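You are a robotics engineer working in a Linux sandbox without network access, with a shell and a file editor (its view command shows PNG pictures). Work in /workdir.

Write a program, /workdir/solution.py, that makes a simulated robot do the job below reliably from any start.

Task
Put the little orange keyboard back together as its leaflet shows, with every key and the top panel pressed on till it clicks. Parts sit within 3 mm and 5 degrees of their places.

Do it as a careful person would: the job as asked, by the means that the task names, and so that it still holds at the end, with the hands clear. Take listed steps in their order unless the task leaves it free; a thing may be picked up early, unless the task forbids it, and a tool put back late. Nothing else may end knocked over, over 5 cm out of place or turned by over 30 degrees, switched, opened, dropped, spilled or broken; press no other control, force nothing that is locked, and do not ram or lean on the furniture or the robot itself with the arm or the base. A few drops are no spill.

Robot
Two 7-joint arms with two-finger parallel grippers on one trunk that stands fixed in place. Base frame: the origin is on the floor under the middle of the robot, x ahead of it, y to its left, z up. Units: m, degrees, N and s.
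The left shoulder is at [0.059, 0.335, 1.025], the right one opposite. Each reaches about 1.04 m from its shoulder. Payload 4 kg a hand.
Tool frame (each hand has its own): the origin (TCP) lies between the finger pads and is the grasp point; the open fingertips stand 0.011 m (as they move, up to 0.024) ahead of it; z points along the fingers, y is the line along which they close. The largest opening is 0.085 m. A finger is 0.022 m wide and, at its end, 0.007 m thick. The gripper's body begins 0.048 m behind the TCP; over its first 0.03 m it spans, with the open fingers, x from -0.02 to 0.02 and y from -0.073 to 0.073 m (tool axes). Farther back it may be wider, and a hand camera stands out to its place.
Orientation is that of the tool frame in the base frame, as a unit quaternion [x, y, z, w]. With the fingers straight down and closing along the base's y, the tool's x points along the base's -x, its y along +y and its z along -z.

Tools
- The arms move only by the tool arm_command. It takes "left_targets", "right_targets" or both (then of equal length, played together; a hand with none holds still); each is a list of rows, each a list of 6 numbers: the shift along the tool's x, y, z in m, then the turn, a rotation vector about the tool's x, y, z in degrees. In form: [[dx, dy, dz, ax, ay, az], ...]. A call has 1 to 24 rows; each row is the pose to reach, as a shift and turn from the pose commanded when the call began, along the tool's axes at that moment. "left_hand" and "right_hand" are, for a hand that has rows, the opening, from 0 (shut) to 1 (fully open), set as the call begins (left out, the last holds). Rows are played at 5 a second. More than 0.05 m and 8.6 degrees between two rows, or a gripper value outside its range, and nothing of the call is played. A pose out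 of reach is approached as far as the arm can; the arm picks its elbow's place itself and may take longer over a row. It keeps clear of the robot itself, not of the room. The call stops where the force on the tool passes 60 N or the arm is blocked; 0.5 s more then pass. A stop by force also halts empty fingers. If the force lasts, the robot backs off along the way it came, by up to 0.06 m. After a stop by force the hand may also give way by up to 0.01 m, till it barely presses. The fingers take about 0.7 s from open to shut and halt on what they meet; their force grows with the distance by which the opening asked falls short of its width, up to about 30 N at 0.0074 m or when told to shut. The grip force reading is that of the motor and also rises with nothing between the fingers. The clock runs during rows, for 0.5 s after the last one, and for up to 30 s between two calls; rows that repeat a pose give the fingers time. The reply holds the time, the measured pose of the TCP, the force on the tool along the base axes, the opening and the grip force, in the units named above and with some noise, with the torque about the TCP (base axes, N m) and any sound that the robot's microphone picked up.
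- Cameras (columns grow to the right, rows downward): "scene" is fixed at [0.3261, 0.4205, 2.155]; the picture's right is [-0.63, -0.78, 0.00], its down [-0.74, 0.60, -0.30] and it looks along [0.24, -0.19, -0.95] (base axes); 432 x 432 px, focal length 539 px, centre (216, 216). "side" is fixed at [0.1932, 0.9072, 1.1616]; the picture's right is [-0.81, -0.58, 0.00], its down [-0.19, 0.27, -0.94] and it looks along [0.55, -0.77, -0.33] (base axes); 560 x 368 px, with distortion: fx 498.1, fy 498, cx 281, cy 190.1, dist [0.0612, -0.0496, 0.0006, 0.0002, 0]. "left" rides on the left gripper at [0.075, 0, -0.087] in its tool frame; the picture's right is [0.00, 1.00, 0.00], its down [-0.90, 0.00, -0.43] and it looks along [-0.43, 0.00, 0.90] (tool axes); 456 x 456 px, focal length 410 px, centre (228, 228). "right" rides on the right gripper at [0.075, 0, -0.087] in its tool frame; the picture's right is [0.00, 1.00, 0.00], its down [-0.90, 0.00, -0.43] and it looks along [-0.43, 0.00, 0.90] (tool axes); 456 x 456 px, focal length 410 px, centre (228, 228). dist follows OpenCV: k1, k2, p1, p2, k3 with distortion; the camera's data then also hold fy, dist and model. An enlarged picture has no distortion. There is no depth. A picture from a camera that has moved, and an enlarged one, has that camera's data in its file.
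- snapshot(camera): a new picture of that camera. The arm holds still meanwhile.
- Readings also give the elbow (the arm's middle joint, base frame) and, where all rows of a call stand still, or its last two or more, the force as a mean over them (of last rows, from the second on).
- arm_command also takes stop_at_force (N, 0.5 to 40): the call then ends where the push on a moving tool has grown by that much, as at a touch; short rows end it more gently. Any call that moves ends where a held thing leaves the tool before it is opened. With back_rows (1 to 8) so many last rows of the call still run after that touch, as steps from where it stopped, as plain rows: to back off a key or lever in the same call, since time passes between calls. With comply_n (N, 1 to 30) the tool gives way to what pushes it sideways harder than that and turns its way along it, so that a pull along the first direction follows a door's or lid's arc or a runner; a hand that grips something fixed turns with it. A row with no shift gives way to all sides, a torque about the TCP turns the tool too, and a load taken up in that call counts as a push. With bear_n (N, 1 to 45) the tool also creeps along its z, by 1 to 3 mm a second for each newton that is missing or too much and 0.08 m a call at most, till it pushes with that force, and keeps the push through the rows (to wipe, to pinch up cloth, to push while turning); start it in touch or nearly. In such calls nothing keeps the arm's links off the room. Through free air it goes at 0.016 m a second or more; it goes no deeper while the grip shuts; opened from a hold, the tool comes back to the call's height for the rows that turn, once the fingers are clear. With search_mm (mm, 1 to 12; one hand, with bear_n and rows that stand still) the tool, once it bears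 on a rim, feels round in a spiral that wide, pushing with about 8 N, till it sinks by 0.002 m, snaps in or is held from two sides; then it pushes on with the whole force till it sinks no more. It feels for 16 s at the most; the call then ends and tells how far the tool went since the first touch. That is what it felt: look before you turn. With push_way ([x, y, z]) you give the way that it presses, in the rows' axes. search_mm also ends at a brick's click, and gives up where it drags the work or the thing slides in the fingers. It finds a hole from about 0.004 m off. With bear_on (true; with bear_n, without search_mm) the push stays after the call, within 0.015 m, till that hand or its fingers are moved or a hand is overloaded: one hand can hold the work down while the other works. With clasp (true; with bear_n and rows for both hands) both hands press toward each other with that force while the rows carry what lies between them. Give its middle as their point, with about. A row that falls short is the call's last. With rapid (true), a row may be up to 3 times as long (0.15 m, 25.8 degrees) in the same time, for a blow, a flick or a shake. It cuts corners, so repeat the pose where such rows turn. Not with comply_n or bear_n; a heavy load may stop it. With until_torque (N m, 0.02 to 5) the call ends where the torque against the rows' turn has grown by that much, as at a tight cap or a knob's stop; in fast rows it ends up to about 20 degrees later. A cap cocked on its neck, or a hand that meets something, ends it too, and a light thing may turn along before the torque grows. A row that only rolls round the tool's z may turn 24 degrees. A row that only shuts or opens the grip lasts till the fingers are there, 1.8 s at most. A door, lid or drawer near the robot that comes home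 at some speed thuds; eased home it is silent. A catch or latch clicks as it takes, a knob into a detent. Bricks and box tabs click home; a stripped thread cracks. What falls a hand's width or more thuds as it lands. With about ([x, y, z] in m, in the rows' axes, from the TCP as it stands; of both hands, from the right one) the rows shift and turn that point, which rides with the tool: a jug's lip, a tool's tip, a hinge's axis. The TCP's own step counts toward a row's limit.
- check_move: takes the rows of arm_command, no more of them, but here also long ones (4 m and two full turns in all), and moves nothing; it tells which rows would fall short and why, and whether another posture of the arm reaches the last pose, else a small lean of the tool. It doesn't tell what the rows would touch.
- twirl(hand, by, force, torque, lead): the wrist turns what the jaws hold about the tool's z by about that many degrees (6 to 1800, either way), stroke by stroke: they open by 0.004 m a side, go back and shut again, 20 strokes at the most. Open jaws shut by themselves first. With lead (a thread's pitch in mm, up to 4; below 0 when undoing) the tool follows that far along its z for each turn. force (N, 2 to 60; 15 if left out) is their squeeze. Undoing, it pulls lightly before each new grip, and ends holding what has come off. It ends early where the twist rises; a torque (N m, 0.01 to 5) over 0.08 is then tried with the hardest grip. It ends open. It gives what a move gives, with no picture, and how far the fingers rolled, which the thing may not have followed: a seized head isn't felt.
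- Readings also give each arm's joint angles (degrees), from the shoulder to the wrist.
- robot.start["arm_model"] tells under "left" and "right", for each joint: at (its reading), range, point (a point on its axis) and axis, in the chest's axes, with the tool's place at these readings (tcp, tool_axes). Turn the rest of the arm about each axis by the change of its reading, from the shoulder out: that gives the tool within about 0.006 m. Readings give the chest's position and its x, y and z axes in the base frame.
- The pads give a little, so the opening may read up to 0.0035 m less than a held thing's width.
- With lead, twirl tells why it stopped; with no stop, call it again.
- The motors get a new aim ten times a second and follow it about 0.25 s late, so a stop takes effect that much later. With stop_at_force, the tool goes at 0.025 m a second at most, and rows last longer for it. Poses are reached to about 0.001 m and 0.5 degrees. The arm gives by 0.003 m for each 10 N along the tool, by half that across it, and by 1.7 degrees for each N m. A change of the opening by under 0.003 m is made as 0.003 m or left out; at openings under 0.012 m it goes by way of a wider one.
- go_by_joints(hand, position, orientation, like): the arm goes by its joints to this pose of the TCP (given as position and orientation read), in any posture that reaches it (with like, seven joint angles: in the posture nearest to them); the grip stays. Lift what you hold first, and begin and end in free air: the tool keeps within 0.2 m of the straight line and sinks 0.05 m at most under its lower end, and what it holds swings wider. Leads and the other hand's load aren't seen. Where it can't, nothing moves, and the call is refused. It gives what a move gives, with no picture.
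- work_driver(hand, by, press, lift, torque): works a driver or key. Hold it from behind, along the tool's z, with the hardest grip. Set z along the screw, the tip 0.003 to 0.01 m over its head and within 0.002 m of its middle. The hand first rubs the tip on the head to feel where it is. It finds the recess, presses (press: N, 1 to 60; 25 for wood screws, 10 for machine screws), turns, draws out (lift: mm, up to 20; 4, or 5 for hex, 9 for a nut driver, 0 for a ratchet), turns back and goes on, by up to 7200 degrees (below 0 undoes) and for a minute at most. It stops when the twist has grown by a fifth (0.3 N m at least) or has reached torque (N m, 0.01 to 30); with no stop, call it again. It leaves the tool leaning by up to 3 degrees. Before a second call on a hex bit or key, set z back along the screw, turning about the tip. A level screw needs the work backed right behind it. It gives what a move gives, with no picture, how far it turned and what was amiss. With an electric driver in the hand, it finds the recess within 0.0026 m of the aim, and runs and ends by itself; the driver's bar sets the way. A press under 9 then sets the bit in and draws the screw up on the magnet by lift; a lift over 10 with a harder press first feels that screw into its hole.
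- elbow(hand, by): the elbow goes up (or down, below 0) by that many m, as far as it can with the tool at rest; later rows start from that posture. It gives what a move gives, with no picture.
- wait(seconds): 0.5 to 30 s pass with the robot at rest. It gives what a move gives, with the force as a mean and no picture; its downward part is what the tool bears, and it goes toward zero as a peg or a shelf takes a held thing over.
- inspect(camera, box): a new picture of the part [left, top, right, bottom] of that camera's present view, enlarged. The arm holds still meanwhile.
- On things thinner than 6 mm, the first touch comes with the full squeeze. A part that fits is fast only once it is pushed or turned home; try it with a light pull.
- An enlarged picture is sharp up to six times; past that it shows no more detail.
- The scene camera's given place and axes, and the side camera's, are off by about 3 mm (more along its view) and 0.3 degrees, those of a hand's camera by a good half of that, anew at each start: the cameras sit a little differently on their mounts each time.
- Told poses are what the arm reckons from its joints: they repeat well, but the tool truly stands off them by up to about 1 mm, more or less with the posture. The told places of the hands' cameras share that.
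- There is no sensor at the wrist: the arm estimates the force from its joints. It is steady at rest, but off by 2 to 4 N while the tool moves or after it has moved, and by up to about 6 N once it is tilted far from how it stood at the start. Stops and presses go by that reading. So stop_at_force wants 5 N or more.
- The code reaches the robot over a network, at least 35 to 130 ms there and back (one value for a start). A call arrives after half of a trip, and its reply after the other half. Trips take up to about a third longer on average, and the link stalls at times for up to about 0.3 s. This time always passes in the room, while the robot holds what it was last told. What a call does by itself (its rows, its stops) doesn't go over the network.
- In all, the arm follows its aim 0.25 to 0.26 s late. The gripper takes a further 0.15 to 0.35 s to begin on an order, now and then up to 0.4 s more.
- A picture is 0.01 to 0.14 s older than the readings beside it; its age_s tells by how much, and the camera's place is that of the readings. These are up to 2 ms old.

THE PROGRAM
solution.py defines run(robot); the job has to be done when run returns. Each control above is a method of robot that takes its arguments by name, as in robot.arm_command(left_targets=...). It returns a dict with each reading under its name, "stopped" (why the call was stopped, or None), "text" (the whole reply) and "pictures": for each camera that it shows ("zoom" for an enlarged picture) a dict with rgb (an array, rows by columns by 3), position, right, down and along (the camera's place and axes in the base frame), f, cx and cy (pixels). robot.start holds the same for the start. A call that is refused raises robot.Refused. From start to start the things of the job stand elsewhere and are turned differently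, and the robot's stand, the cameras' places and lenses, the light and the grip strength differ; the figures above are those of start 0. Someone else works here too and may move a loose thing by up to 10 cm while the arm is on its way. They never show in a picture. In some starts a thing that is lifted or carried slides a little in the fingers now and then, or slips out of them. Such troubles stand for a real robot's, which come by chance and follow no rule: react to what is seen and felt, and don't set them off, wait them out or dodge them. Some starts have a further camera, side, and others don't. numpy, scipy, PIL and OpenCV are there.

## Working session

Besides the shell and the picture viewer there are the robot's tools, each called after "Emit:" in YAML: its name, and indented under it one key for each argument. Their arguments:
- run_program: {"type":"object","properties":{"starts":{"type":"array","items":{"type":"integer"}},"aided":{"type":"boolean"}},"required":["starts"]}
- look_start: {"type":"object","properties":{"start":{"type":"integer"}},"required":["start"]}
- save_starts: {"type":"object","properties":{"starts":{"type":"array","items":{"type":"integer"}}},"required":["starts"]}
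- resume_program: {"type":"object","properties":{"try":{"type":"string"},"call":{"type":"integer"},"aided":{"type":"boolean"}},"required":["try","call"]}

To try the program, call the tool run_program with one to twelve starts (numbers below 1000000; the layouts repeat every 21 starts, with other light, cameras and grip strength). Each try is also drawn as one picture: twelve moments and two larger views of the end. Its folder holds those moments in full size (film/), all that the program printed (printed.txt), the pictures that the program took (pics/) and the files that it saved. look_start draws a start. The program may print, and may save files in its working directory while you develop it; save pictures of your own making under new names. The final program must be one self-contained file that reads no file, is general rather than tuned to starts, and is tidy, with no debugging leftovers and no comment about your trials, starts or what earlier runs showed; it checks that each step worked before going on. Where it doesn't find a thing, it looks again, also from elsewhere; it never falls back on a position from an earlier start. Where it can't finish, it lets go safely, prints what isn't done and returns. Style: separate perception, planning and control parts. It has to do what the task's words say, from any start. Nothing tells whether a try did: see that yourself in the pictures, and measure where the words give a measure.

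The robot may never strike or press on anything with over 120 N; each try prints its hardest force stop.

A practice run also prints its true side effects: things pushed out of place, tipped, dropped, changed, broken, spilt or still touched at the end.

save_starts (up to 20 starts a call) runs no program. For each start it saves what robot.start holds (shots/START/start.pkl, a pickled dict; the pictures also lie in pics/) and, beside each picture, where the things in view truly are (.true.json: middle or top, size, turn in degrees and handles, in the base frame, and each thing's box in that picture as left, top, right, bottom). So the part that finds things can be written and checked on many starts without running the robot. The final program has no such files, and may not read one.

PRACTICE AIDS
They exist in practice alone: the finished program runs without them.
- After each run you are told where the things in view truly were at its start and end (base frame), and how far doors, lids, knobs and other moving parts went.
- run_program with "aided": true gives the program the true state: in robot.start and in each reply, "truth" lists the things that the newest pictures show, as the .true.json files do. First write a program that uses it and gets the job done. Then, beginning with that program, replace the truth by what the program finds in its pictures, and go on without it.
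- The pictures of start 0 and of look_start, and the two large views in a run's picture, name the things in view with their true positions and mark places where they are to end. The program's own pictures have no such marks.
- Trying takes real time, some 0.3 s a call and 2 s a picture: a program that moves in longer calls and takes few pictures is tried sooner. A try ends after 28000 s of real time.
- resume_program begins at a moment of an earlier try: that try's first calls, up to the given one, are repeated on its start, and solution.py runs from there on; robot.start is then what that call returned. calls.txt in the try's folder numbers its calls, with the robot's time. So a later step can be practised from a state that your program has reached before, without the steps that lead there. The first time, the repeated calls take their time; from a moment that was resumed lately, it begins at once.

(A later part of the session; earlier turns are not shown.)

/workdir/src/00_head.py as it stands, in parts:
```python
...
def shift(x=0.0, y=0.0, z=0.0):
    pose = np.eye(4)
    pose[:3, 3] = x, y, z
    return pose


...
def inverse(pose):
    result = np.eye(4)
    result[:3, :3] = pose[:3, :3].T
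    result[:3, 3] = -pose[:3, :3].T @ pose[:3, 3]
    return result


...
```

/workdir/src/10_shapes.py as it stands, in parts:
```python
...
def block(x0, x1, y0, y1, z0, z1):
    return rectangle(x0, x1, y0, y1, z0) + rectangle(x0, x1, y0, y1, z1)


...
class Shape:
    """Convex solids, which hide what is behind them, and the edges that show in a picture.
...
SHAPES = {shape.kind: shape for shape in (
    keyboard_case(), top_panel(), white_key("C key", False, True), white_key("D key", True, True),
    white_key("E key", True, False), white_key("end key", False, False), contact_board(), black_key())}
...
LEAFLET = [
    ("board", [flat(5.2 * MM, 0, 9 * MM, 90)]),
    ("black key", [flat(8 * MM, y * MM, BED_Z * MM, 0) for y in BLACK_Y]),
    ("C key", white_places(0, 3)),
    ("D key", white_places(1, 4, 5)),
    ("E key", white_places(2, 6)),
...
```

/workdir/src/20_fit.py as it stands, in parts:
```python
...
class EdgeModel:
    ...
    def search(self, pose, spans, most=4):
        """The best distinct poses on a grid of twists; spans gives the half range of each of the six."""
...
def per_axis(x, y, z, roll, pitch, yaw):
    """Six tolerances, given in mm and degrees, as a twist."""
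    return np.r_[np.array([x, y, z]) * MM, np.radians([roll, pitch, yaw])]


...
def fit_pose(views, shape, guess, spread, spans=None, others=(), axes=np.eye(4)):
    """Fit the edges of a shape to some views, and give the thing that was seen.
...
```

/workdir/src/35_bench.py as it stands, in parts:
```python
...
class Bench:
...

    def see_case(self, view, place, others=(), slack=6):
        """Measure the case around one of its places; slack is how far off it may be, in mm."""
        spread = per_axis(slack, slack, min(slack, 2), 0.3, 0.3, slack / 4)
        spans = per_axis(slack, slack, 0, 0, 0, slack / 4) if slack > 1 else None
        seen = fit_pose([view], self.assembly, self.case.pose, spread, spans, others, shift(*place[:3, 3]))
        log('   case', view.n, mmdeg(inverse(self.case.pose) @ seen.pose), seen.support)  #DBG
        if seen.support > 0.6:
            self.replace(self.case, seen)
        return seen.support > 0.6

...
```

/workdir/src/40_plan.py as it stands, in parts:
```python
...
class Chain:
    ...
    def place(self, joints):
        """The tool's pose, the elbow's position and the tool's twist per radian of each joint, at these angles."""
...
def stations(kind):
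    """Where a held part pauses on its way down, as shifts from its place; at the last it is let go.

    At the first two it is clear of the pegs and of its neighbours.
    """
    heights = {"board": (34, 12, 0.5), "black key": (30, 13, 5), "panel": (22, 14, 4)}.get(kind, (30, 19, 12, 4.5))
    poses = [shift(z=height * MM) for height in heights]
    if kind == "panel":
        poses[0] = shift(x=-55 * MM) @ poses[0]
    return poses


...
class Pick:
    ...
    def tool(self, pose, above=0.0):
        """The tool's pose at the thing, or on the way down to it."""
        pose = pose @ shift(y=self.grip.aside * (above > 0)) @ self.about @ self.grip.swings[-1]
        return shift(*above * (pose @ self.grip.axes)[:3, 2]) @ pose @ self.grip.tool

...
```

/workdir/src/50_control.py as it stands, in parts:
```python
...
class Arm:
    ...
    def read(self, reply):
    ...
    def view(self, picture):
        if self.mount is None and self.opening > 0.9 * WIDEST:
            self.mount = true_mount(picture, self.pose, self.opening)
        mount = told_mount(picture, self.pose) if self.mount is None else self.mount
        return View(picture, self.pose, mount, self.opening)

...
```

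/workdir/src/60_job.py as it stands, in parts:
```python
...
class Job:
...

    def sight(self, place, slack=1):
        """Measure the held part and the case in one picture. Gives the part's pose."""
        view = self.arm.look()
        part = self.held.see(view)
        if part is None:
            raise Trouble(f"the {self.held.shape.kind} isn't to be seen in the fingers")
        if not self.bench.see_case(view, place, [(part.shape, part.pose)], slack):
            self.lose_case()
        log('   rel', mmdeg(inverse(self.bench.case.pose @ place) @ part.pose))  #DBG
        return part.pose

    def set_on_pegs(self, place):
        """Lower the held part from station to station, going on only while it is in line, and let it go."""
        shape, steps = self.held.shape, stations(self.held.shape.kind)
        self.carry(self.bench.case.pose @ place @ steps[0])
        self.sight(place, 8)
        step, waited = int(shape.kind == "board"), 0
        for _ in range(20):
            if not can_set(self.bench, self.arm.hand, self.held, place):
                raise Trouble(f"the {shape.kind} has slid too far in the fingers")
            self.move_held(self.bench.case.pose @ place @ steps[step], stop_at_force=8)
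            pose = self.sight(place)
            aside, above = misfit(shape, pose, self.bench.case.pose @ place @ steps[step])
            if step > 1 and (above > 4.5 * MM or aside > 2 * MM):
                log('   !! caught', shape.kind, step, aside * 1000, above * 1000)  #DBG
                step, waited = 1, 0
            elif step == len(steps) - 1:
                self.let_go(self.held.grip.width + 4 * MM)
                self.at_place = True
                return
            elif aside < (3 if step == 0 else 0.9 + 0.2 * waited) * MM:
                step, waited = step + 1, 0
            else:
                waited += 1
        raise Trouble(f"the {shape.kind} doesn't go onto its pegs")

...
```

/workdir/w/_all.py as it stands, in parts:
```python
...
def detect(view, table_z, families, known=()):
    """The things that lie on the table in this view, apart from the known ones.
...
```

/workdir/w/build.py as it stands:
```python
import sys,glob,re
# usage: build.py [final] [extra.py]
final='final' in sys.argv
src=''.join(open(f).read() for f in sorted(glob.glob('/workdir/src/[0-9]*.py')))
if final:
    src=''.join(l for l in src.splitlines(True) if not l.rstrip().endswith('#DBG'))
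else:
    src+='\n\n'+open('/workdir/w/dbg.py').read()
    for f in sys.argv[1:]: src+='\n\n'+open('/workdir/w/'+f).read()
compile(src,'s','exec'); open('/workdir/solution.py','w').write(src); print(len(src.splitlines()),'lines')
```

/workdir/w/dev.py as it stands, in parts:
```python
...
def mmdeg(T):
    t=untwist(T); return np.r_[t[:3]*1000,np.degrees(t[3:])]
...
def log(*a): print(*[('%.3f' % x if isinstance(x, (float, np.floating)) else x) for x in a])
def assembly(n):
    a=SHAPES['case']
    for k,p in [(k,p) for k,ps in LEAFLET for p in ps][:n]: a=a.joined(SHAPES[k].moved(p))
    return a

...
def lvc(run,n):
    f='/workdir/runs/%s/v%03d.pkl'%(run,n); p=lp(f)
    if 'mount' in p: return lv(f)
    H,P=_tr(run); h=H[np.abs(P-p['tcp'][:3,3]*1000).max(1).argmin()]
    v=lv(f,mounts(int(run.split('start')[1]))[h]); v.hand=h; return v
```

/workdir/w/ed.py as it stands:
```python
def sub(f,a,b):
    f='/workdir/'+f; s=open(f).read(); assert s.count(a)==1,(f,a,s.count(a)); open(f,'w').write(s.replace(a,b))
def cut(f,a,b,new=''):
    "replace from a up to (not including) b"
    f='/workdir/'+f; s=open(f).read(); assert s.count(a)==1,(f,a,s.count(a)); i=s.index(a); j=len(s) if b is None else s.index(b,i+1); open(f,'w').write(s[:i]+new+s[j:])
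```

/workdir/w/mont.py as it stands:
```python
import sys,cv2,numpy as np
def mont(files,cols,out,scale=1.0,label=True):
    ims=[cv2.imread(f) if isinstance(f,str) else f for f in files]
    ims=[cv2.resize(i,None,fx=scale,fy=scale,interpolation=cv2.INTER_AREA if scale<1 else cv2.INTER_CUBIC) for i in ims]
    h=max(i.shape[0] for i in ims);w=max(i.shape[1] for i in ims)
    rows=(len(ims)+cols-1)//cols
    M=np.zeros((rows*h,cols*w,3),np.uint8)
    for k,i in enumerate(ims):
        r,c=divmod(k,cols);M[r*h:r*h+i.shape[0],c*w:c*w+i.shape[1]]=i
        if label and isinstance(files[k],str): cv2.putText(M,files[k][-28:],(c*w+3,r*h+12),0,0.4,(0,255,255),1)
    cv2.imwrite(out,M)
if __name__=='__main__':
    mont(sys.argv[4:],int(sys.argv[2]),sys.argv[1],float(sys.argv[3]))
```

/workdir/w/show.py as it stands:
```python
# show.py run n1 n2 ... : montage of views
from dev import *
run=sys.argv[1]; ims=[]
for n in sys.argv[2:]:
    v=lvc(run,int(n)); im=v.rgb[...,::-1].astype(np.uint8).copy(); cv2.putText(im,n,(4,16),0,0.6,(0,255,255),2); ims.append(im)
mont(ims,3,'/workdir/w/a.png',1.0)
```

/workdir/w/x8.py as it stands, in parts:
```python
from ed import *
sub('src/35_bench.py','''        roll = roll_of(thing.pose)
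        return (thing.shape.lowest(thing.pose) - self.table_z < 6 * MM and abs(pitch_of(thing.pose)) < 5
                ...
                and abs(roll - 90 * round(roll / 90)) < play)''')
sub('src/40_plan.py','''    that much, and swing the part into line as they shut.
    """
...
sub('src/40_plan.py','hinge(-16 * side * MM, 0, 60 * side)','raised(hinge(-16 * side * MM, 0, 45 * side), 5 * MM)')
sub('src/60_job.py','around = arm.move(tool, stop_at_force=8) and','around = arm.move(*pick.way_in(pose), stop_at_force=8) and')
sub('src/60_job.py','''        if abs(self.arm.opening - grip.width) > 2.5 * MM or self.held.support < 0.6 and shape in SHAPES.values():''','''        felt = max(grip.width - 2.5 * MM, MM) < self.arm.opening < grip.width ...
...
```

```bash
cd /workdir; cat > w/t40.py <<'EOF'
import re,glob,numpy as np
def vec(s): return np.array([float(x) for x in re.search(r'\[([^\]]*)\]',s).group(1).split()])
for f in sorted(glob.glob('/workdir/runs/04[4-9]*/log.txt')+glob.glob('/workdir/runs/05*/log.txt')):
    L=open(f).read().splitlines()
    idx=[i for i,l in enumerate(L) if l.startswith('take panel')]
    if not idx: continue
    for i,j in zip(idx,idx[1:]+[len(L)]):
        seg=L[i:j]; cs=[l for l in seg if l.startswith('   case')]
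        n=sum(l.startswith('   rel') for l in seg)
        v=np.array([vec(c) for c in cs])
        ap=[l for l in seg if l.startswith('   at place')]
        print(f.split('/')[3][4:],seg[0].split(']')[1].split()[1],'n',n,'x',v[1:n,0].round(1),'y',v[2:n,1].sum().round(1),'after',v[n,:2] if len(v)>n else '', 'at', vec(ap[0])[:3] if ap else '', 'caught',sum('caught' in l for l in seg))
EOF
python3 w/t40.py; cd w; rm -f a.png; python3 show.py 047_start49 175 177 184 188
```

```text
start42 left n 4 x [0.3 0.4 0.9] y -0.0 after [-1.64 -1.35] at [0.15 0.41 2.  ] caught 0
start43 left n 5 x [ 0.1  0.1 -0.3  0.8] y 0.9 after [-1.28 -2.14] at [0.03 0.67 1.73] caught 0
start44 right n 5 x [-0.2  0.1 -0.3  1. ] y -0.1 after [-1.51  0.73] at [ 0.22 -0.16  1.46] caught 0
start45 right n 4 x [ 0.2 -0.2  1.8] y -0.1 after [-2.46  0.89] at [-0.1   0.35  1.66] caught 0
start46 left n 4 x [0.3 0.3 0.8] y 0.3 after [-1.66 -0.44] at [0.27 0.54 1.78] caught 0
start47 left n 4 x [-0.1  0.4  0.6] y 0.4 after [-0.71 -0.34] at [-0.02  0.72  1.91] caught 0
start48 right n 4 x [-0.3  0.2  0.4] y -0.1 after [-0.1   0.58] at [0.14 0.43 2.13] caught 0
start49 right n 6 x [-0.5 -0.2  0.4 -0.3  0.4] y 0.1 after [-0.82  0.56] at [ 0.1  -0.15  1.81] caught 0
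start50 right n 5 x [-0.  -0.5 -0.  -0.1] y 0.2 after [-0.32  1.81] at [-0.09 -0.07  2.  ] caught 0
start51 right n 4 x [0.1 0.1 1.3] y -0.5 after [-1.86  1.02] at [ 0.17 -0.34  1.22] caught 0
start47 right n 4 x [ 0.3 -0.6  0.5] y -0.3 after [-1.74  0.65] at [-0.04 -0.19  1.66] caught 0
start52 right n 4 x [0.2 0.4 0.8] y 0.4 after [-1.7   0.18] at [ 0.44 -0.04  1.73] caught 0
start53 right n 4 x [ 0.4 -0.6  0.4] y -0.2 after [ 0.45 -0.06] at [0.06 0.28 1.95] caught 0
start54 right n 5 x [-0.1 -0.5 -0.3  1.4] y 0.5 after [-1.99  0.17] at [-0.03  0.3   1.74] caught 0
start55 right n 6 x [-0.1  0.5  0.4  0.5  0.6] y 0.1 after [-2.34  0.6 ] at [0.47 0.16 1.44] caught 0
start56 right n 5 x [-0.1 -0.2 -0.3  0.8] y -1.2 after [-2.08  0.42] at [-0.18  0.13  1.49] caught 0
start57 right n 5 x [-0.2  0.5  0.5  0.7] y 0.1 after [-0.01  0.46] at [-1.91  0.3   1.65] caught 0
start58 right n 4 x [0.2 0.5 1. ] y 0.3 after [-2.27  1.4 ] at [ 0.18 -0.19  1.91] caught 0
start59 right n 5 x [ 0.2 -0.6  0.   1.1] y 0.4 after [-1.91  0.78] at [0.04 0.16 1.68] caught 0
start60 right n 6 x [0.2 0.4 0.4 0.4 0.7] y 0.0 after [-2.16  0.74] at [0.48 0.26 1.8 ] caught 0
start61 right n 5 x [-0.1  0.4  0.4 -0.4] y -0.0 after [ 0.21 -0.53] at [ 0.33 -0.01  2.07] caught 0
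start49 right n 21 x [-0.1  0.5  0.5  0.2  0.8  0.5  0.5  0.5  0.1  0.5  0.2  0.4  0.8 -0.
  0.2  0.2  0.3  0.4  0.2  0.2] y 0.6 after  at  caught 5
start49 right n 6 x [0.8 0.5 0.5 0.4 0.4] y 0.4 after [-2.5   0.33] at [0.55 0.21 1.52] caught 0
start54 right n 5 x [ 0.1 -0.2 -0.2  1.1] y 0.6 after [-1.77  0.33] at [-0.14 -0.15  1.81] caught 0
start60 right n 5 x [0.4 0.7 0.4 0.6] y -0.2 after [-1.35  0.9 ] at [0.54 0.03 1.76] caught 0
```

View /workdir/w/a.png

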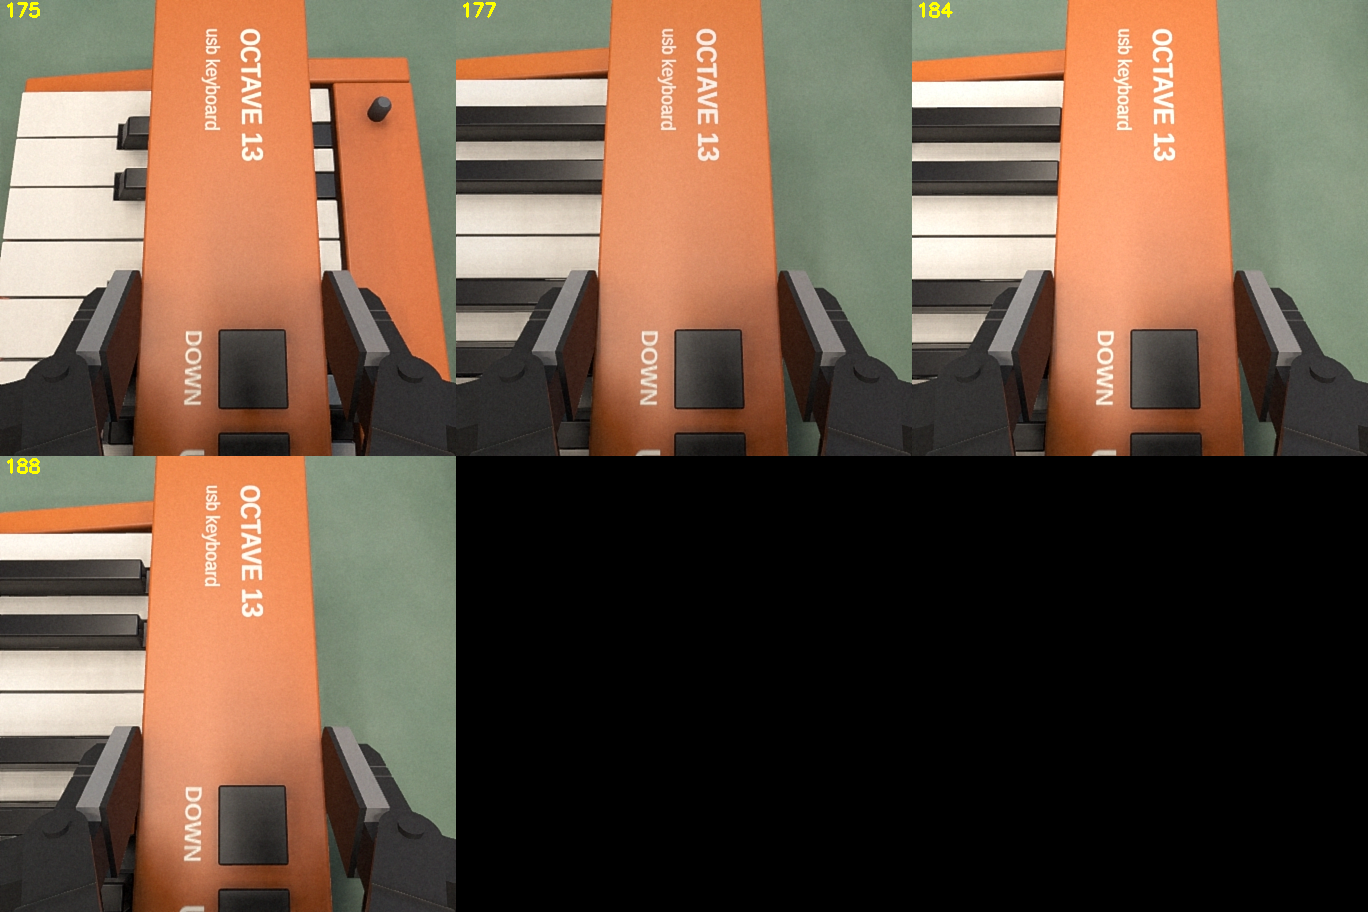

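```bash
cd /workdir; cat > w/t41.py <<'EOF'
import re,glob,sys,numpy as np,collections
def vec(s): return np.array([float(x) for x in re.search(r'\[([^\]]*)\]',s).group(1).split()])
R=collections.defaultdict(list)
for pat in sys.argv[1:]:
  for f in sorted(glob.glob('/workdir/runs/%s*/log.txt'%pat)):
    L=open(f).read().splitlines()
    idx=[i for i,l in enumerate(L) if l.startswith('take ')]
    for i,j in zip(idx,idx[1:]+[len(L)]):
        seg=L[i:j]; cs=[l for l in seg if l.startswith('   case')]
        n=sum(l.startswith('   rel') for l in seg)
        if n<3 or len(cs)<=n: continue
        v=np.array([vec(c) for c in cs]); ap=[l for l in seg if l.startswith('   at place')]
        if not ap: continue
        kind=seg[0][5:].split('[')[0].strip()
        R[kind].append(np.r_[n,v[2:n,:2].sum(0),v[n,:2],vec(ap[0])[:3],sum('caught' in l for l in seg)])
np.set_printoptions(precision=2,suppress=True,linewidth=150)
print('n, drift x y, after x y, at xyz, caught')
for k,v in R.items():
    v=np.array(v); print(k,len(v)); print('  mean',v.mean(0)); print('  std ',v.std(0)); print('  max ',np.abs(v).max(0))
EOF
python3 w/t41.py 044 046 047
```

```text
n, drift x y, after x y, at xyz, caught
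board 23
  mean [ 3.22 -0.08 -0.04 -0.58 -0.16  0.09 -0.17 -0.37  0.  ]
  std  [0.51 0.21 0.17 0.7  0.43 0.35 0.3  0.06 0.  ]
  max  [5.   0.53 0.44 2.62 0.97 0.58 0.66 0.48 0.  ]
black key 115
  mean [ 4.12  0.09 -0.02 -0.21  0.04 -0.46  0.1   1.73  0.01]
  std  [0.35 0.3  0.25 0.46 0.42 0.16 0.22 0.23 0.09]
  max  [6.   0.87 0.7  1.72 1.29 0.81 0.52 2.52 1.  ]
C key 46
  mean [ 5.28  0.02 -0.    0.02 -0.   -0.19 -0.02  2.22  0.  ]
  std  [0.65 0.23 0.33 0.38 0.49 0.19 0.15 0.56 0.  ]
  max  [8.   0.54 1.29 1.18 1.12 0.82 0.48 4.67 0.  ]
D key 69
  mean [ 5.42  0.06 -0.06 -0.19  0.05 -0.11 -0.08  2.18  0.09]
  std  [1.01 0.24 0.22 0.44 0.47 0.13 0.13 0.25 0.28]
  max  [10.    0.75  0.57  1.54  1.59  0.45  0.47  2.75  1.  ]
E key 46
  mean [ 5.52  0.08 -0.1  -0.21 -0.05 -0.1  -0.01  1.67  0.09]
  std  [1.04 0.23 0.24 0.41 0.32 0.11 0.13 0.21 0.28]
  max  [9.   1.   0.6  1.41 0.97 0.29 0.26 2.36 1.  ]
end key 23
  mean [ 5.61  0.13 -0.11 -0.3  -0.31 -0.1   0.03  1.52  0.04]
  std  [0.77 0.23 0.24 0.25 0.38 0.17 0.11 0.26 0.2 ]
  max  [7.   0.65 0.53 0.75 1.01 0.34 0.25 2.17 1.  ]
panel 23
  mean [ 4.78  0.96  0.09 -1.38  0.31  0.07  0.17  1.75  0.  ]
  std  [0.72 0.68 0.41 0.88 0.84 0.47 0.28 0.22 0.  ]
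  max  [6.   1.96 1.18 2.5  2.14 1.91 0.72 2.13 0.  ]
```

```bash
cd /workdir; cat w/dbg.py; cat w/show.py; ls runs/047_start49 | head -5; ls w/*.py | tr '\n' ' '; sed -n 1,30p w/t32.py
```

```text
import pickle, time
np.set_printoptions(precision=2, suppress=True, linewidth=170)
def mmdeg(T):
    t = untwist(T); return np.r_[t[:3] * 1000, np.degrees(t[3:])]
_log = open('log.txt', 'w')
def log(*a):
    a = [('%.3f' % x if isinstance(x, (float, np.floating)) else x) for x in a]
    print(*a, file=_log, flush=True)
    if a[0] == 'TROUBLE' or '!!' in a[0]: print(_n[0], *a)
_look = Arm.look
_n = [0]
def _dbg_look(self):
    reply = self.robot.snapshot(camera=self.hand)
    _n[0] += 1
    pic = dict(reply["pictures"][self.hand]); pic['opening'] = self.opening; pic['truth'] = reply.get('truth'); pic['tcp'] = self.pose; pic['hand'] = self.hand
    v = self.view(reply["pictures"][self.hand]); v.n = _n[0]; pic['mount'] = inverse(v.tool) @ v.pose
    if self.mount is None: log('   !! no mount', self.hand)
    rgb = pic['rgb']; pic['rgb'] = cv2.imencode('.png', rgb)[1]
    pickle.dump(pic, open('v%03d.pkl' % _n[0], 'wb'))
    return v
Arm.look = _dbg_look

_read = Arm.read
_trace = open('trace.txt', 'w')
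def _dbg_read(self, reply):
    _read(self, reply)
    import sys as _s
    f = _s._getframe(1); names = []
    while f and len(names) < 7:
        names.append(f.f_code.co_name); f = f.f_back
    names = [n for n in names if n not in ('call', 'play', 'move', 'reach', 'fit_part', 'assemble', 'run', '<module>', '_run_code')][:3]
    print('%6.1f' % reply['time'], self.hand[0], np.round(self.pose[:3, 3] * 1000).astype(int), 'yaw %d' % yaw_of(self.pose), 'w %.1f' % (self.opening * 1000), 'J', np.round(self.joints).astype(int), 'E', np.round(np.array(reply[self.hand + '_elbow']) * 100).astype(int), 'F', np.round(self.force).astype(int), *names, file=_trace, flush=True)
    for l in reply['text'].splitlines():
        if 'leant' in l or 'left the' in l or 'touched' in l: log('      !!', reply['time'], l[:160])
Arm.read = _dbg_read
# show.py run n1 n2 ... : montage of views
from dev import *
run=sys.argv[1]; ims=[]
for n in sys.argv[2:]:
    v=lvc(run,int(n)); im=v.rgb[...,::-1].astype(np.uint8).copy(); cv2.putText(im,n,(4,16),0,0.6,(0,255,255),2); ims.append(im)
mont(ims,3,'/workdir/w/a.png',1.0)
calls.txt
film
film.png
log.txt
pics
w/_all.py w/ba.py w/base.py w/build.py w/dbg.py w/dev.py w/e1.py w/e10.py w/e11.py w/e12.py w/e2.py w/e3.py w/e4.py w/e5.py w/e6.py w/e7.py w/e8.py w/e9.py w/ed.py w/el.py w/m2.py w/man.py w/mont.py w/n.py w/res.py w/show.py w/t1.py w/t10.py w/t11.py w/t12.py w/t13.py w/t14.py w/t15.py w/t16.py w/t17.py w/t18.py w/t2.py w/t20.py w/t21.py w/t22.py w/t23.py w/t24.py w/t25.py w/t26.py w/t27.py w/t28.py w/t29.py w/t3.py w/t30.py w/t31.py w/t32.py w/t33.py w/t34.py w/t4.py w/t40.py w/t41.py w/t5.py w/t6.py w/t7.py w/t8.py w/t9.py w/tidy1.py w/tri.py w/x1.py w/x2.py w/x3.py w/x4.py w/x5.py w/x6.py w/x7.py w/x8.py from dev import *
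st=lp('../shots/0/start.pkl'); C={h:Chain(st,h) for h in ('left','right')}
run='036_start25'
b=Bench(); b.table_z=.74
for n in (1,2,3,4,5,6): b.take_in(lvc(run,n))
for t in b.all_of('board')+b.all_of('black key'): b.replace(t)
b.assembly=assembly(5); b.case.shape=b.assembly
place=dict(LEAFLET)['black key'][-1]
for x,y,r in ((.68,.553,90),(.84,.5,270),(.62,-.3,270)):
    s=Stray(SHAPES['black key'].all_round,flat(x,y,.7455,0)@turn('x',r)); b.things.append(s)
    t0=time.time(); m=plan_move(b,s,place,C)
    print(m and (m.hand,round(m.room*1000,1),m.goal[:3,3],round(yaw_of(m.goal)),round(roll_of(m.goal))),time.time()-t0)
    b.things.pop()
```

```bash
cd /workdir/w; cat dev.py; cat > t42.py <<'EOF'
from dev import *
import re,glob
def truth_case(run):
    return None
A=assembly(14); place=LEAFLET[-1][1][0]
def fat(m):
    return Shape("panel",[block(-27.8-m,27.8+m,-110-m,110+m,1.3,16.5)],[((0,0,0),(1,0,0))],"orange",[],4.0)
res={}
for f in sorted(glob.glob('/workdir/runs/04[467]*/log.txt')):
    run=f.split('/')[3]; L=open(f).read().splitlines()
    i=[i for i,l in enumerate(L) if l.startswith('take panel')][0]
    seg=L[i:]; 
    e=[k for k,l in enumerate(seg) if 'at place' in l or 'TROUBLE' in l][0]; seg=seg[:e]
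    ns=[int(l.split()[1]) for l in seg if l.startswith('   held')]
    g=[int(l.split()[1]) for l in seg if l.startswith('   gripped')][0]
    m=re.search(r'cost \S+ skew 0 \[([^\]]*)\]',seg[0])
    v0=lvc(run,ns[1])
    # start: case from the last inspection picture before the panel
    n0=[int(l.split()[2]) for l in L[:i] if l.startswith('   at place')][-1]
    c=detect(lvc(run,n0),.74,[[A]])
    if not c: 
        c=[None]
        for n in range(1,7):
            c=detect(lvc(run,n),.74,[[SHAPES['case']]])
            if c: break
    case=c[0].pose
    for s in (20,8): case=fit_pose([lvc(run,n0)],A,case,per_axis(s,s,2,.3,.3,2),per_axis(s,s,0,0,0,2)).pose
    part=fit_pose([v0],SHAPES['panel'],case@place@stations('panel')[0],per_axis(3,3,3,1,1,1),per_axis(4,4,3,0,0,1))
    inh=inverse(v0.tool)@part.pose
    out=[]
    for sx,m in ((1,0),(0.01,0),(1,2.5),(0.01,2.5)):
        p=case
        for k,n in enumerate(ns):
            v=lvc(run,n); pp=v.tool@inh; over=abs((inverse(p@place)@pp)[0,3])<0.02
            s=8 if k==0 else 1
            sp=per_axis(sx if over else s,s,min(s,2),.3,.3,s/4)
            t=fit_pose([v],A,p,sp,per_axis(8,8,0,0,0,2) if k==0 else None,[(fat(m) if over and m else SHAPES['panel'],pp)],shift(*place[:3,3]))
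            p=t.pose
            if not over: ref=p
        d=mmdeg(inverse(ref@place)@p@place); out.append(np.r_[d,t.support])
        res.setdefault((sx,m),[]).append(out[-1])
    print(run,round(part.support,2),len(ns),*[o[[0,1,2,6]] for o in out],flush=True)
for k,v in res.items():
    v=np.array(v); print(k,'mean',v.mean(0),'std',v.std(0))
EOF
OMP_NUM_THREADS=1 python3 t42.py
```

```text
import sys,pickle,glob,json,time,os
_src=''.join(open(f).read() for f in sorted(glob.glob('/workdir/src/[0-8]*.py')))
exec(compile(_src,'/workdir/w/_all.py','exec')); open('/workdir/w/_all.py','w').write(_src)
np.set_printoptions(precision=2,suppress=True,linewidth=170)
sys.path.insert(0,'/workdir/w')
from mont import mont
def lp(f): return pickle.load(open(f,'rb'))
def mmdeg(T):
    t=untwist(T); return np.r_[t[:3]*1000,np.degrees(t[3:])]
def draw(view,items,s=2,others=()):
    im=cv2.resize(view.rgb[...,::-1].astype(np.uint8),None,fx=s,fy=s,interpolation=cv2.INTER_CUBIC)
    for shape,pose in items:
        m=EdgeModel([view],shape,pose,others)
        if len(m.counts)<2: continue
        off,clear=m.measure(pose,1.5)
        for p,o,c in zip(m.shown[0].lay(pose)[0],off,clear):
            cv2.circle(im,tuple(np.round(((p+.5)*s-.5)*8).astype(int)),9,(0,255,0) if c>.3 and abs(o)<1.2 else (0,0,255),-1,cv2.LINE_AA,3)
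    cs,_=cv2.findContours(cv2.resize(view.free,None,fx=s,fy=s,interpolation=0),cv2.RETR_LIST,cv2.CHAIN_APPROX_NONE); cv2.drawContours(im,cs,-1,(255,120,0),1)
    return im
def lv(f,mount=None):
    p=lp(f); p['rgb']=cv2.imdecode(p['rgb'],1); v=View(p,p['tcp'],p.get('mount',CAMERA_MOUNT@shift(z=p.get('ahead',0))) if mount is None else mount,p['opening']); v.n=f[-7:-4]; v.truth=p['truth']; v.tcp=p['tcp']; v.opening=p['opening']
    if isinstance(v.truth,dict): v.truth=v.truth['things']
    return v
def rectify(v,pose,z,xr,yr,s=5,grid=10):
    X,Y=np.meshgrid(np.arange(xr[1],xr[0],-1/s),np.arange(yr[1],yr[0],-1/s),indexing='ij')
    P=apply(pose,np.dstack([X,Y,np.full_like(X,z)])/1000)
    px=v.project(P).astype(np.float32); im=cv2.remap(v.rgb,px[...,0],px[...,1],cv2.INTER_CUBIC).clip(0,255).astype(np.uint8)[...,::-1].copy()
    for x in range(int(np.ceil(xr[0]/grid))*grid,xr[1],grid):
        for y in range(int(np.ceil(yr[0]/grid))*grid,yr[1],grid):
            cv2.drawMarker(im,(int((yr[1]-y)*s),int((xr[1]-x)*s)),(255,255,0) if x and y else (0,0,255),0,5)
    return im
def optshape(mk,q,obs,iters=5,prior=1.0,spread=None,reach=2.5):
    q=np.array(q,float);n=len(q);q0=q.copy(); spread=ON_TABLE if spread is None else spread
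    obs=[(v,P,P) for v,P in obs]
    for it in range(iters):
        sh=mk(q); D=[]
        for i in range(n):
            s2=mk(q+np.eye(n)[i]*0.002); s3=mk(q-np.eye(n)[i]*0.002)
            D.append((s2.points-sh.points)/0.002 if len(s2.points)==len(sh.points) else (sh.points-s3.points)/0.002)
        A=np.eye(n)*prior;b=prior*(q0-q);R=[];SU=[]
        for j,(v,P,P0) in enumerate(obs):
            f=fit_pose(v,sh,flat(P[0,3],P[1,3],P0[2,3],yaw_of(P)),spread); P=f.pose; obs[j]=(v,P,P0); SU.append(f.support)
            m=EdgeModel(v,sh,P); o,c,S=m.measure(P,reach)
            idx=[np.argmin(np.linalg.norm(sh.points-p,axis=1)) for p in m.points]
            J=np.stack([(S[:,:3]*d[idx]).sum(1) for d in D],1); w=c/(1+(o/0.8)**2)
            N=S.T@(S*w[:,None])+np.diag(1/spread**2); K=S.T@(J*w[:,None]); Ni=np.linalg.inv(N)
            A+=J.T@(J*w[:,None])-K.T@Ni@K; b+=J.T@(w*o)-K.T@Ni@(S.T@(w*o)-untwist(inverse(flat(P[0,3],P[1,3],P0[2,3],yaw_of(P)))@P)/spread**2); R.append(np.sqrt(np.average(o**2,weights=c)))
        q=q+np.linalg.solve(A,b); print(q,'rms %.2f sup %.2f z %.1f'%(np.mean(R),np.mean(SU),np.mean([(P[2,3]-P0[2,3]) for v,P,P0 in obs])*1000))
    return q,[(v,P) for v,P,_ in obs]
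def log(*a): print(*[('%.3f' % x if isinstance(x, (float, np.floating)) else x) for x in a])
def assembly(n):
    a=SHAPES['case']
    for k,p in [(k,p) for k,ps in LEAFLET for p in ps][:n]: a=a.joined(SHAPES[k].moved(p))
    return a

import functools,re
@functools.lru_cache(None)
def mounts(start):
    st=lp('/workdir/shots/%d/start.pkl'%start); out={}
    for h in ('left','right'):
        T=shift(*st[h+'_position']); T[:3,:3]=Rotation.from_quat(st[h+'_orientation']).as_matrix()
        m=true_mount(st['pictures'][h],T,st[h+'_gripper_width']); out[h[0]]=m[0] if isinstance(m,tuple) else m
    return out
@functools.lru_cache(None)
def _tr(run):
    W=[l.replace('[',' ').replace(']',' ').split() for l in open('/workdir/runs/%s/trace.txt'%run)]
    return [w[1] for w in W],np.array([w[2:5] for w in W],float)
def lvc(run,n):
    f='/workdir/runs/%s/v%03d.pkl'%(run,n); p=lp(f)
    if 'mount' in p: return lv(f)
    H,P=_tr(run); h=H[np.abs(P-p['tcp'][:3,3]*1000).max(1).argmin()]
    v=lv(f,mounts(int(run.split('start')[1]))[h]); v.hand=h; return v
044_start42 0.89 4 [ 1.22 -0.28  0.77  0.83] [-0.   -0.29  0.64  0.85] [ 0.7  -0.32  0.78  0.84] [-0.   -0.32  0.85  0.85]
044_start43 0.38 5 [-0.47 -0.19  2.23  0.42] [ 0.   -0.18  2.24  0.42] [-0.14 -0.19  2.23  0.41] [ 0.   -0.23  2.19  0.4 ]
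044_start44 0.36 5 [-0.39  0.52 -1.25  0.41] [-0.    0.49 -1.22  0.41] [-0.29  0.38 -1.08  0.41] [-0.    0.4  -1.11  0.41]
044_start45 0.99 4 [ 1.61 -0.24  0.23  0.83] [-0.   -0.29  0.26  0.81] [ 0.38 -0.24  0.28  0.85] [-0.   -0.24  0.29  0.85]
044_start46 0.99 4 [ 1.08 -0.24  1.68  0.89] [ 0.   -0.27  1.58  0.9 ] [ 0.69 -0.29  1.66  0.9 ] [ 0.   -0.3   1.65  0.92]
044_start47 0.08 4 [-0.47 -0.45  0.2   0.06] [-0.   -0.44  0.1   0.05] [-0.47 -0.45  0.2   0.06] [-0.   -0.44  0.1   0.06]
044_start48 0.97 4 [ 0.4  -0.18 -0.26  0.78] [ 0.   -0.27 -0.35  0.76] [ 0.79 -0.18 -0.29  0.79] [ 0.   -0.19 -0.27  0.78]
044_start49 1.0 6 [ 1.08  0.07 -0.33  0.87] [ 0.    0.02 -0.42  0.85] [ 1.69 -0.04 -0.05  0.84] [-0.   -0.04 -0.04  0.84]
044_start50 0.29 5 [ 0.47 -1.75 -0.18  0.26] [-0.   -1.84 -0.23  0.26] [ 0.45 -1.74 -0.13  0.26] [-0.   -1.81 -0.15  0.26]
044_start51 0.27 4 [-0.1   0.29 -0.03  0.24] [-0.    0.29 -0.    0.24] [-0.13  0.3   0.02  0.25] [-0.    0.24  0.03  0.25]
046_start52 0.99 4 [ 1.1   0.43 -0.03  0.84] [ 0.    0.44 -0.06  0.86] [0.81 0.42 0.03 0.85] [ 0.    0.43 -0.02  0.85]
046_start53 0.36 4 [-0.37  0.32 -1.    0.35] [ 0.    0.18 -0.71  0.37] [-0.34  0.26 -0.88  0.36] [ 0.    0.13 -0.64  0.37]
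046_start54 0.99 5 [ 0.54  0.56 -0.45  0.84] [-0.    0.59 -0.51  0.82] [-0.3   0.59 -0.49  0.84] [-0.    0.64 -0.53  0.81]
046_start55 0.99 6 [ 1.84 -0.15  0.47  0.88] [ 0.   -0.16  0.44  0.84] [ 1.7  -0.24  0.81  0.89] [-0.   -0.23  0.83  0.91]
046_start56 1.0 5 [ 0.41 -0.78 -0.17  0.84] [ 0.01 -0.75 -0.21  0.82] [-0.33 -0.93  0.02  0.87] [ 0.01 -0.83 -0.    0.86]
046_start57 0.97 5 [ 0.43 -0.2  -0.53  0.78] [ 0.   -0.27 -0.62  0.77] [ 1.32 -0.27 -0.38  0.78] [ 0.   -0.26 -0.43  0.79]
046_start58 0.25 4 [ 0.03  0.46 -0.88  0.15] [ 0.    0.38 -0.83  0.15] [ 0.01  0.47 -0.88  0.16] [ 0.    0.3  -1.03  0.16]
046_start59 0.99 5 [ 0.5   0.19 -0.06  0.83] [ 0.    0.16 -0.11  0.82] [0.01 0.04 0.27 0.87] [-0.    0.06  0.29  0.87]
046_start60 1.0 6 [ 1.85 -0.09 -0.23  0.86] [-0.   -0.11 -0.25  0.81] [ 1.61 -0.1  -0.18  0.85] [-0.   -0.12 -0.11  0.85]
046_start61 0.98 5 [ 0.35 -0.01 -0.34  0.77] [ 0.   -0.1  -0.4   0.78] [ 1.32 -0.16 -0.03  0.77] [ 0.   -0.13 -0.05  0.77]
047_start49 1.0 21 [ 0.7  -0.77  0.47  0.81] [-0.01 -0.86  0.56  0.81] [ 6.25 -0.8   0.27  0.83] [-0.01 -0.88  0.61  0.81]
047_start54 0.99 5 [ 0.51  0.72 -0.14  0.86] [-0.    0.64 -0.05  0.85] [-0.22  0.65 -0.01  0.86] [-0.    0.7  -0.03  0.86]
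047_start60 0.99 5 [ 1.6  -0.4   0.06  0.86] [ 0.   -0.4  -0.05  0.85] [ 1.32 -0.47  0.3   0.85] [ 0.   -0.44  0.24  0.86]
(1, 0) mean [ 0.6  -0.09  0.01  0.24 -0.11 -0.04  0.66] std [0.71 0.53 0.76 0.28 0.24 0.21 0.27]
(0.01, 0) mean [-0.   -0.13 -0.01  0.23 -0.09 -0.07  0.66] std [0.   0.54 0.74 0.28 0.25 0.23 0.27]
(1, 2.5) mean [ 0.73 -0.14  0.11  0.21 -0.12 -0.06  0.67] std [1.38 0.53 0.73 0.3  0.23 0.2  0.27]
(0.01, 2.5) mean [-0.   -0.16  0.11  0.18 -0.11 -0.06  0.67] std [0.   0.53 0.74 0.3  0.26 0.23 0.27]
```

```bash
cd /workdir; cat > w/tidy2.py <<'EOF'
import sys
sys.path.insert(0, 'w')
from ed import sub
sub('src/35_bench.py', '''    def see_case(self, view, place, others=(), slack=6):
        """Measure the case around one of its places; slack is how far off it may be, in mm."""
        spread = per_axis(slack, slack, min(slack, 2), 0.3, 0.3, slack / 4)
''', '''    def see_case(self, view, place, others, slack, back_covered=False):
        """Measure the case around one of its places; slack is how far off it may be, in mm.

        With its back covered, the view doesn't tell where it stands along its x, so that is left as it was.
        """
        spread = per_axis(0.01 if back_covered else slack, slack, min(slack, 2), 0.3, 0.3, slack / 4)
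''')
sub('src/60_job.py', '''    def sight(self, place, slack=1):
''', '''    def sight(self, place, slack=1, back_covered=False):
''')
sub('src/60_job.py', '''[(part.shape, part.pose)], slack):
''', '''[(part.shape, part.pose)], slack, back_covered):
''')
sub('src/60_job.py', '''            pose = self.sight(place)
''', '''            pose = self.sight(place, back_covered=shape.kind == "panel" and step > 0)
''')
sub('src/40_plan.py', '''    At the first two it is clear of the pegs and of its neighbours.
''', '''    At the first two it is clear of the pegs and of its neighbours. The panel first pauses in front
    of its place, where it leaves the back of the case in view.
''')
EOF
python3 w/tidy2.py; grep -n 'see_case' src/*.py; python3 w/build.py
```

```text
src/35_bench.py:123:    def see_case(self, view, place, others, slack, back_covered=False):
src/60_job.py:356:        if not self.bench.see_case(view, place, [(part.shape, part.pose)], slack, back_covered):
src/60_job.py:397:        if not self.bench.see_case(view, place, [(shape, self.bench.case.pose @ place)], 8):
2367 lines
```

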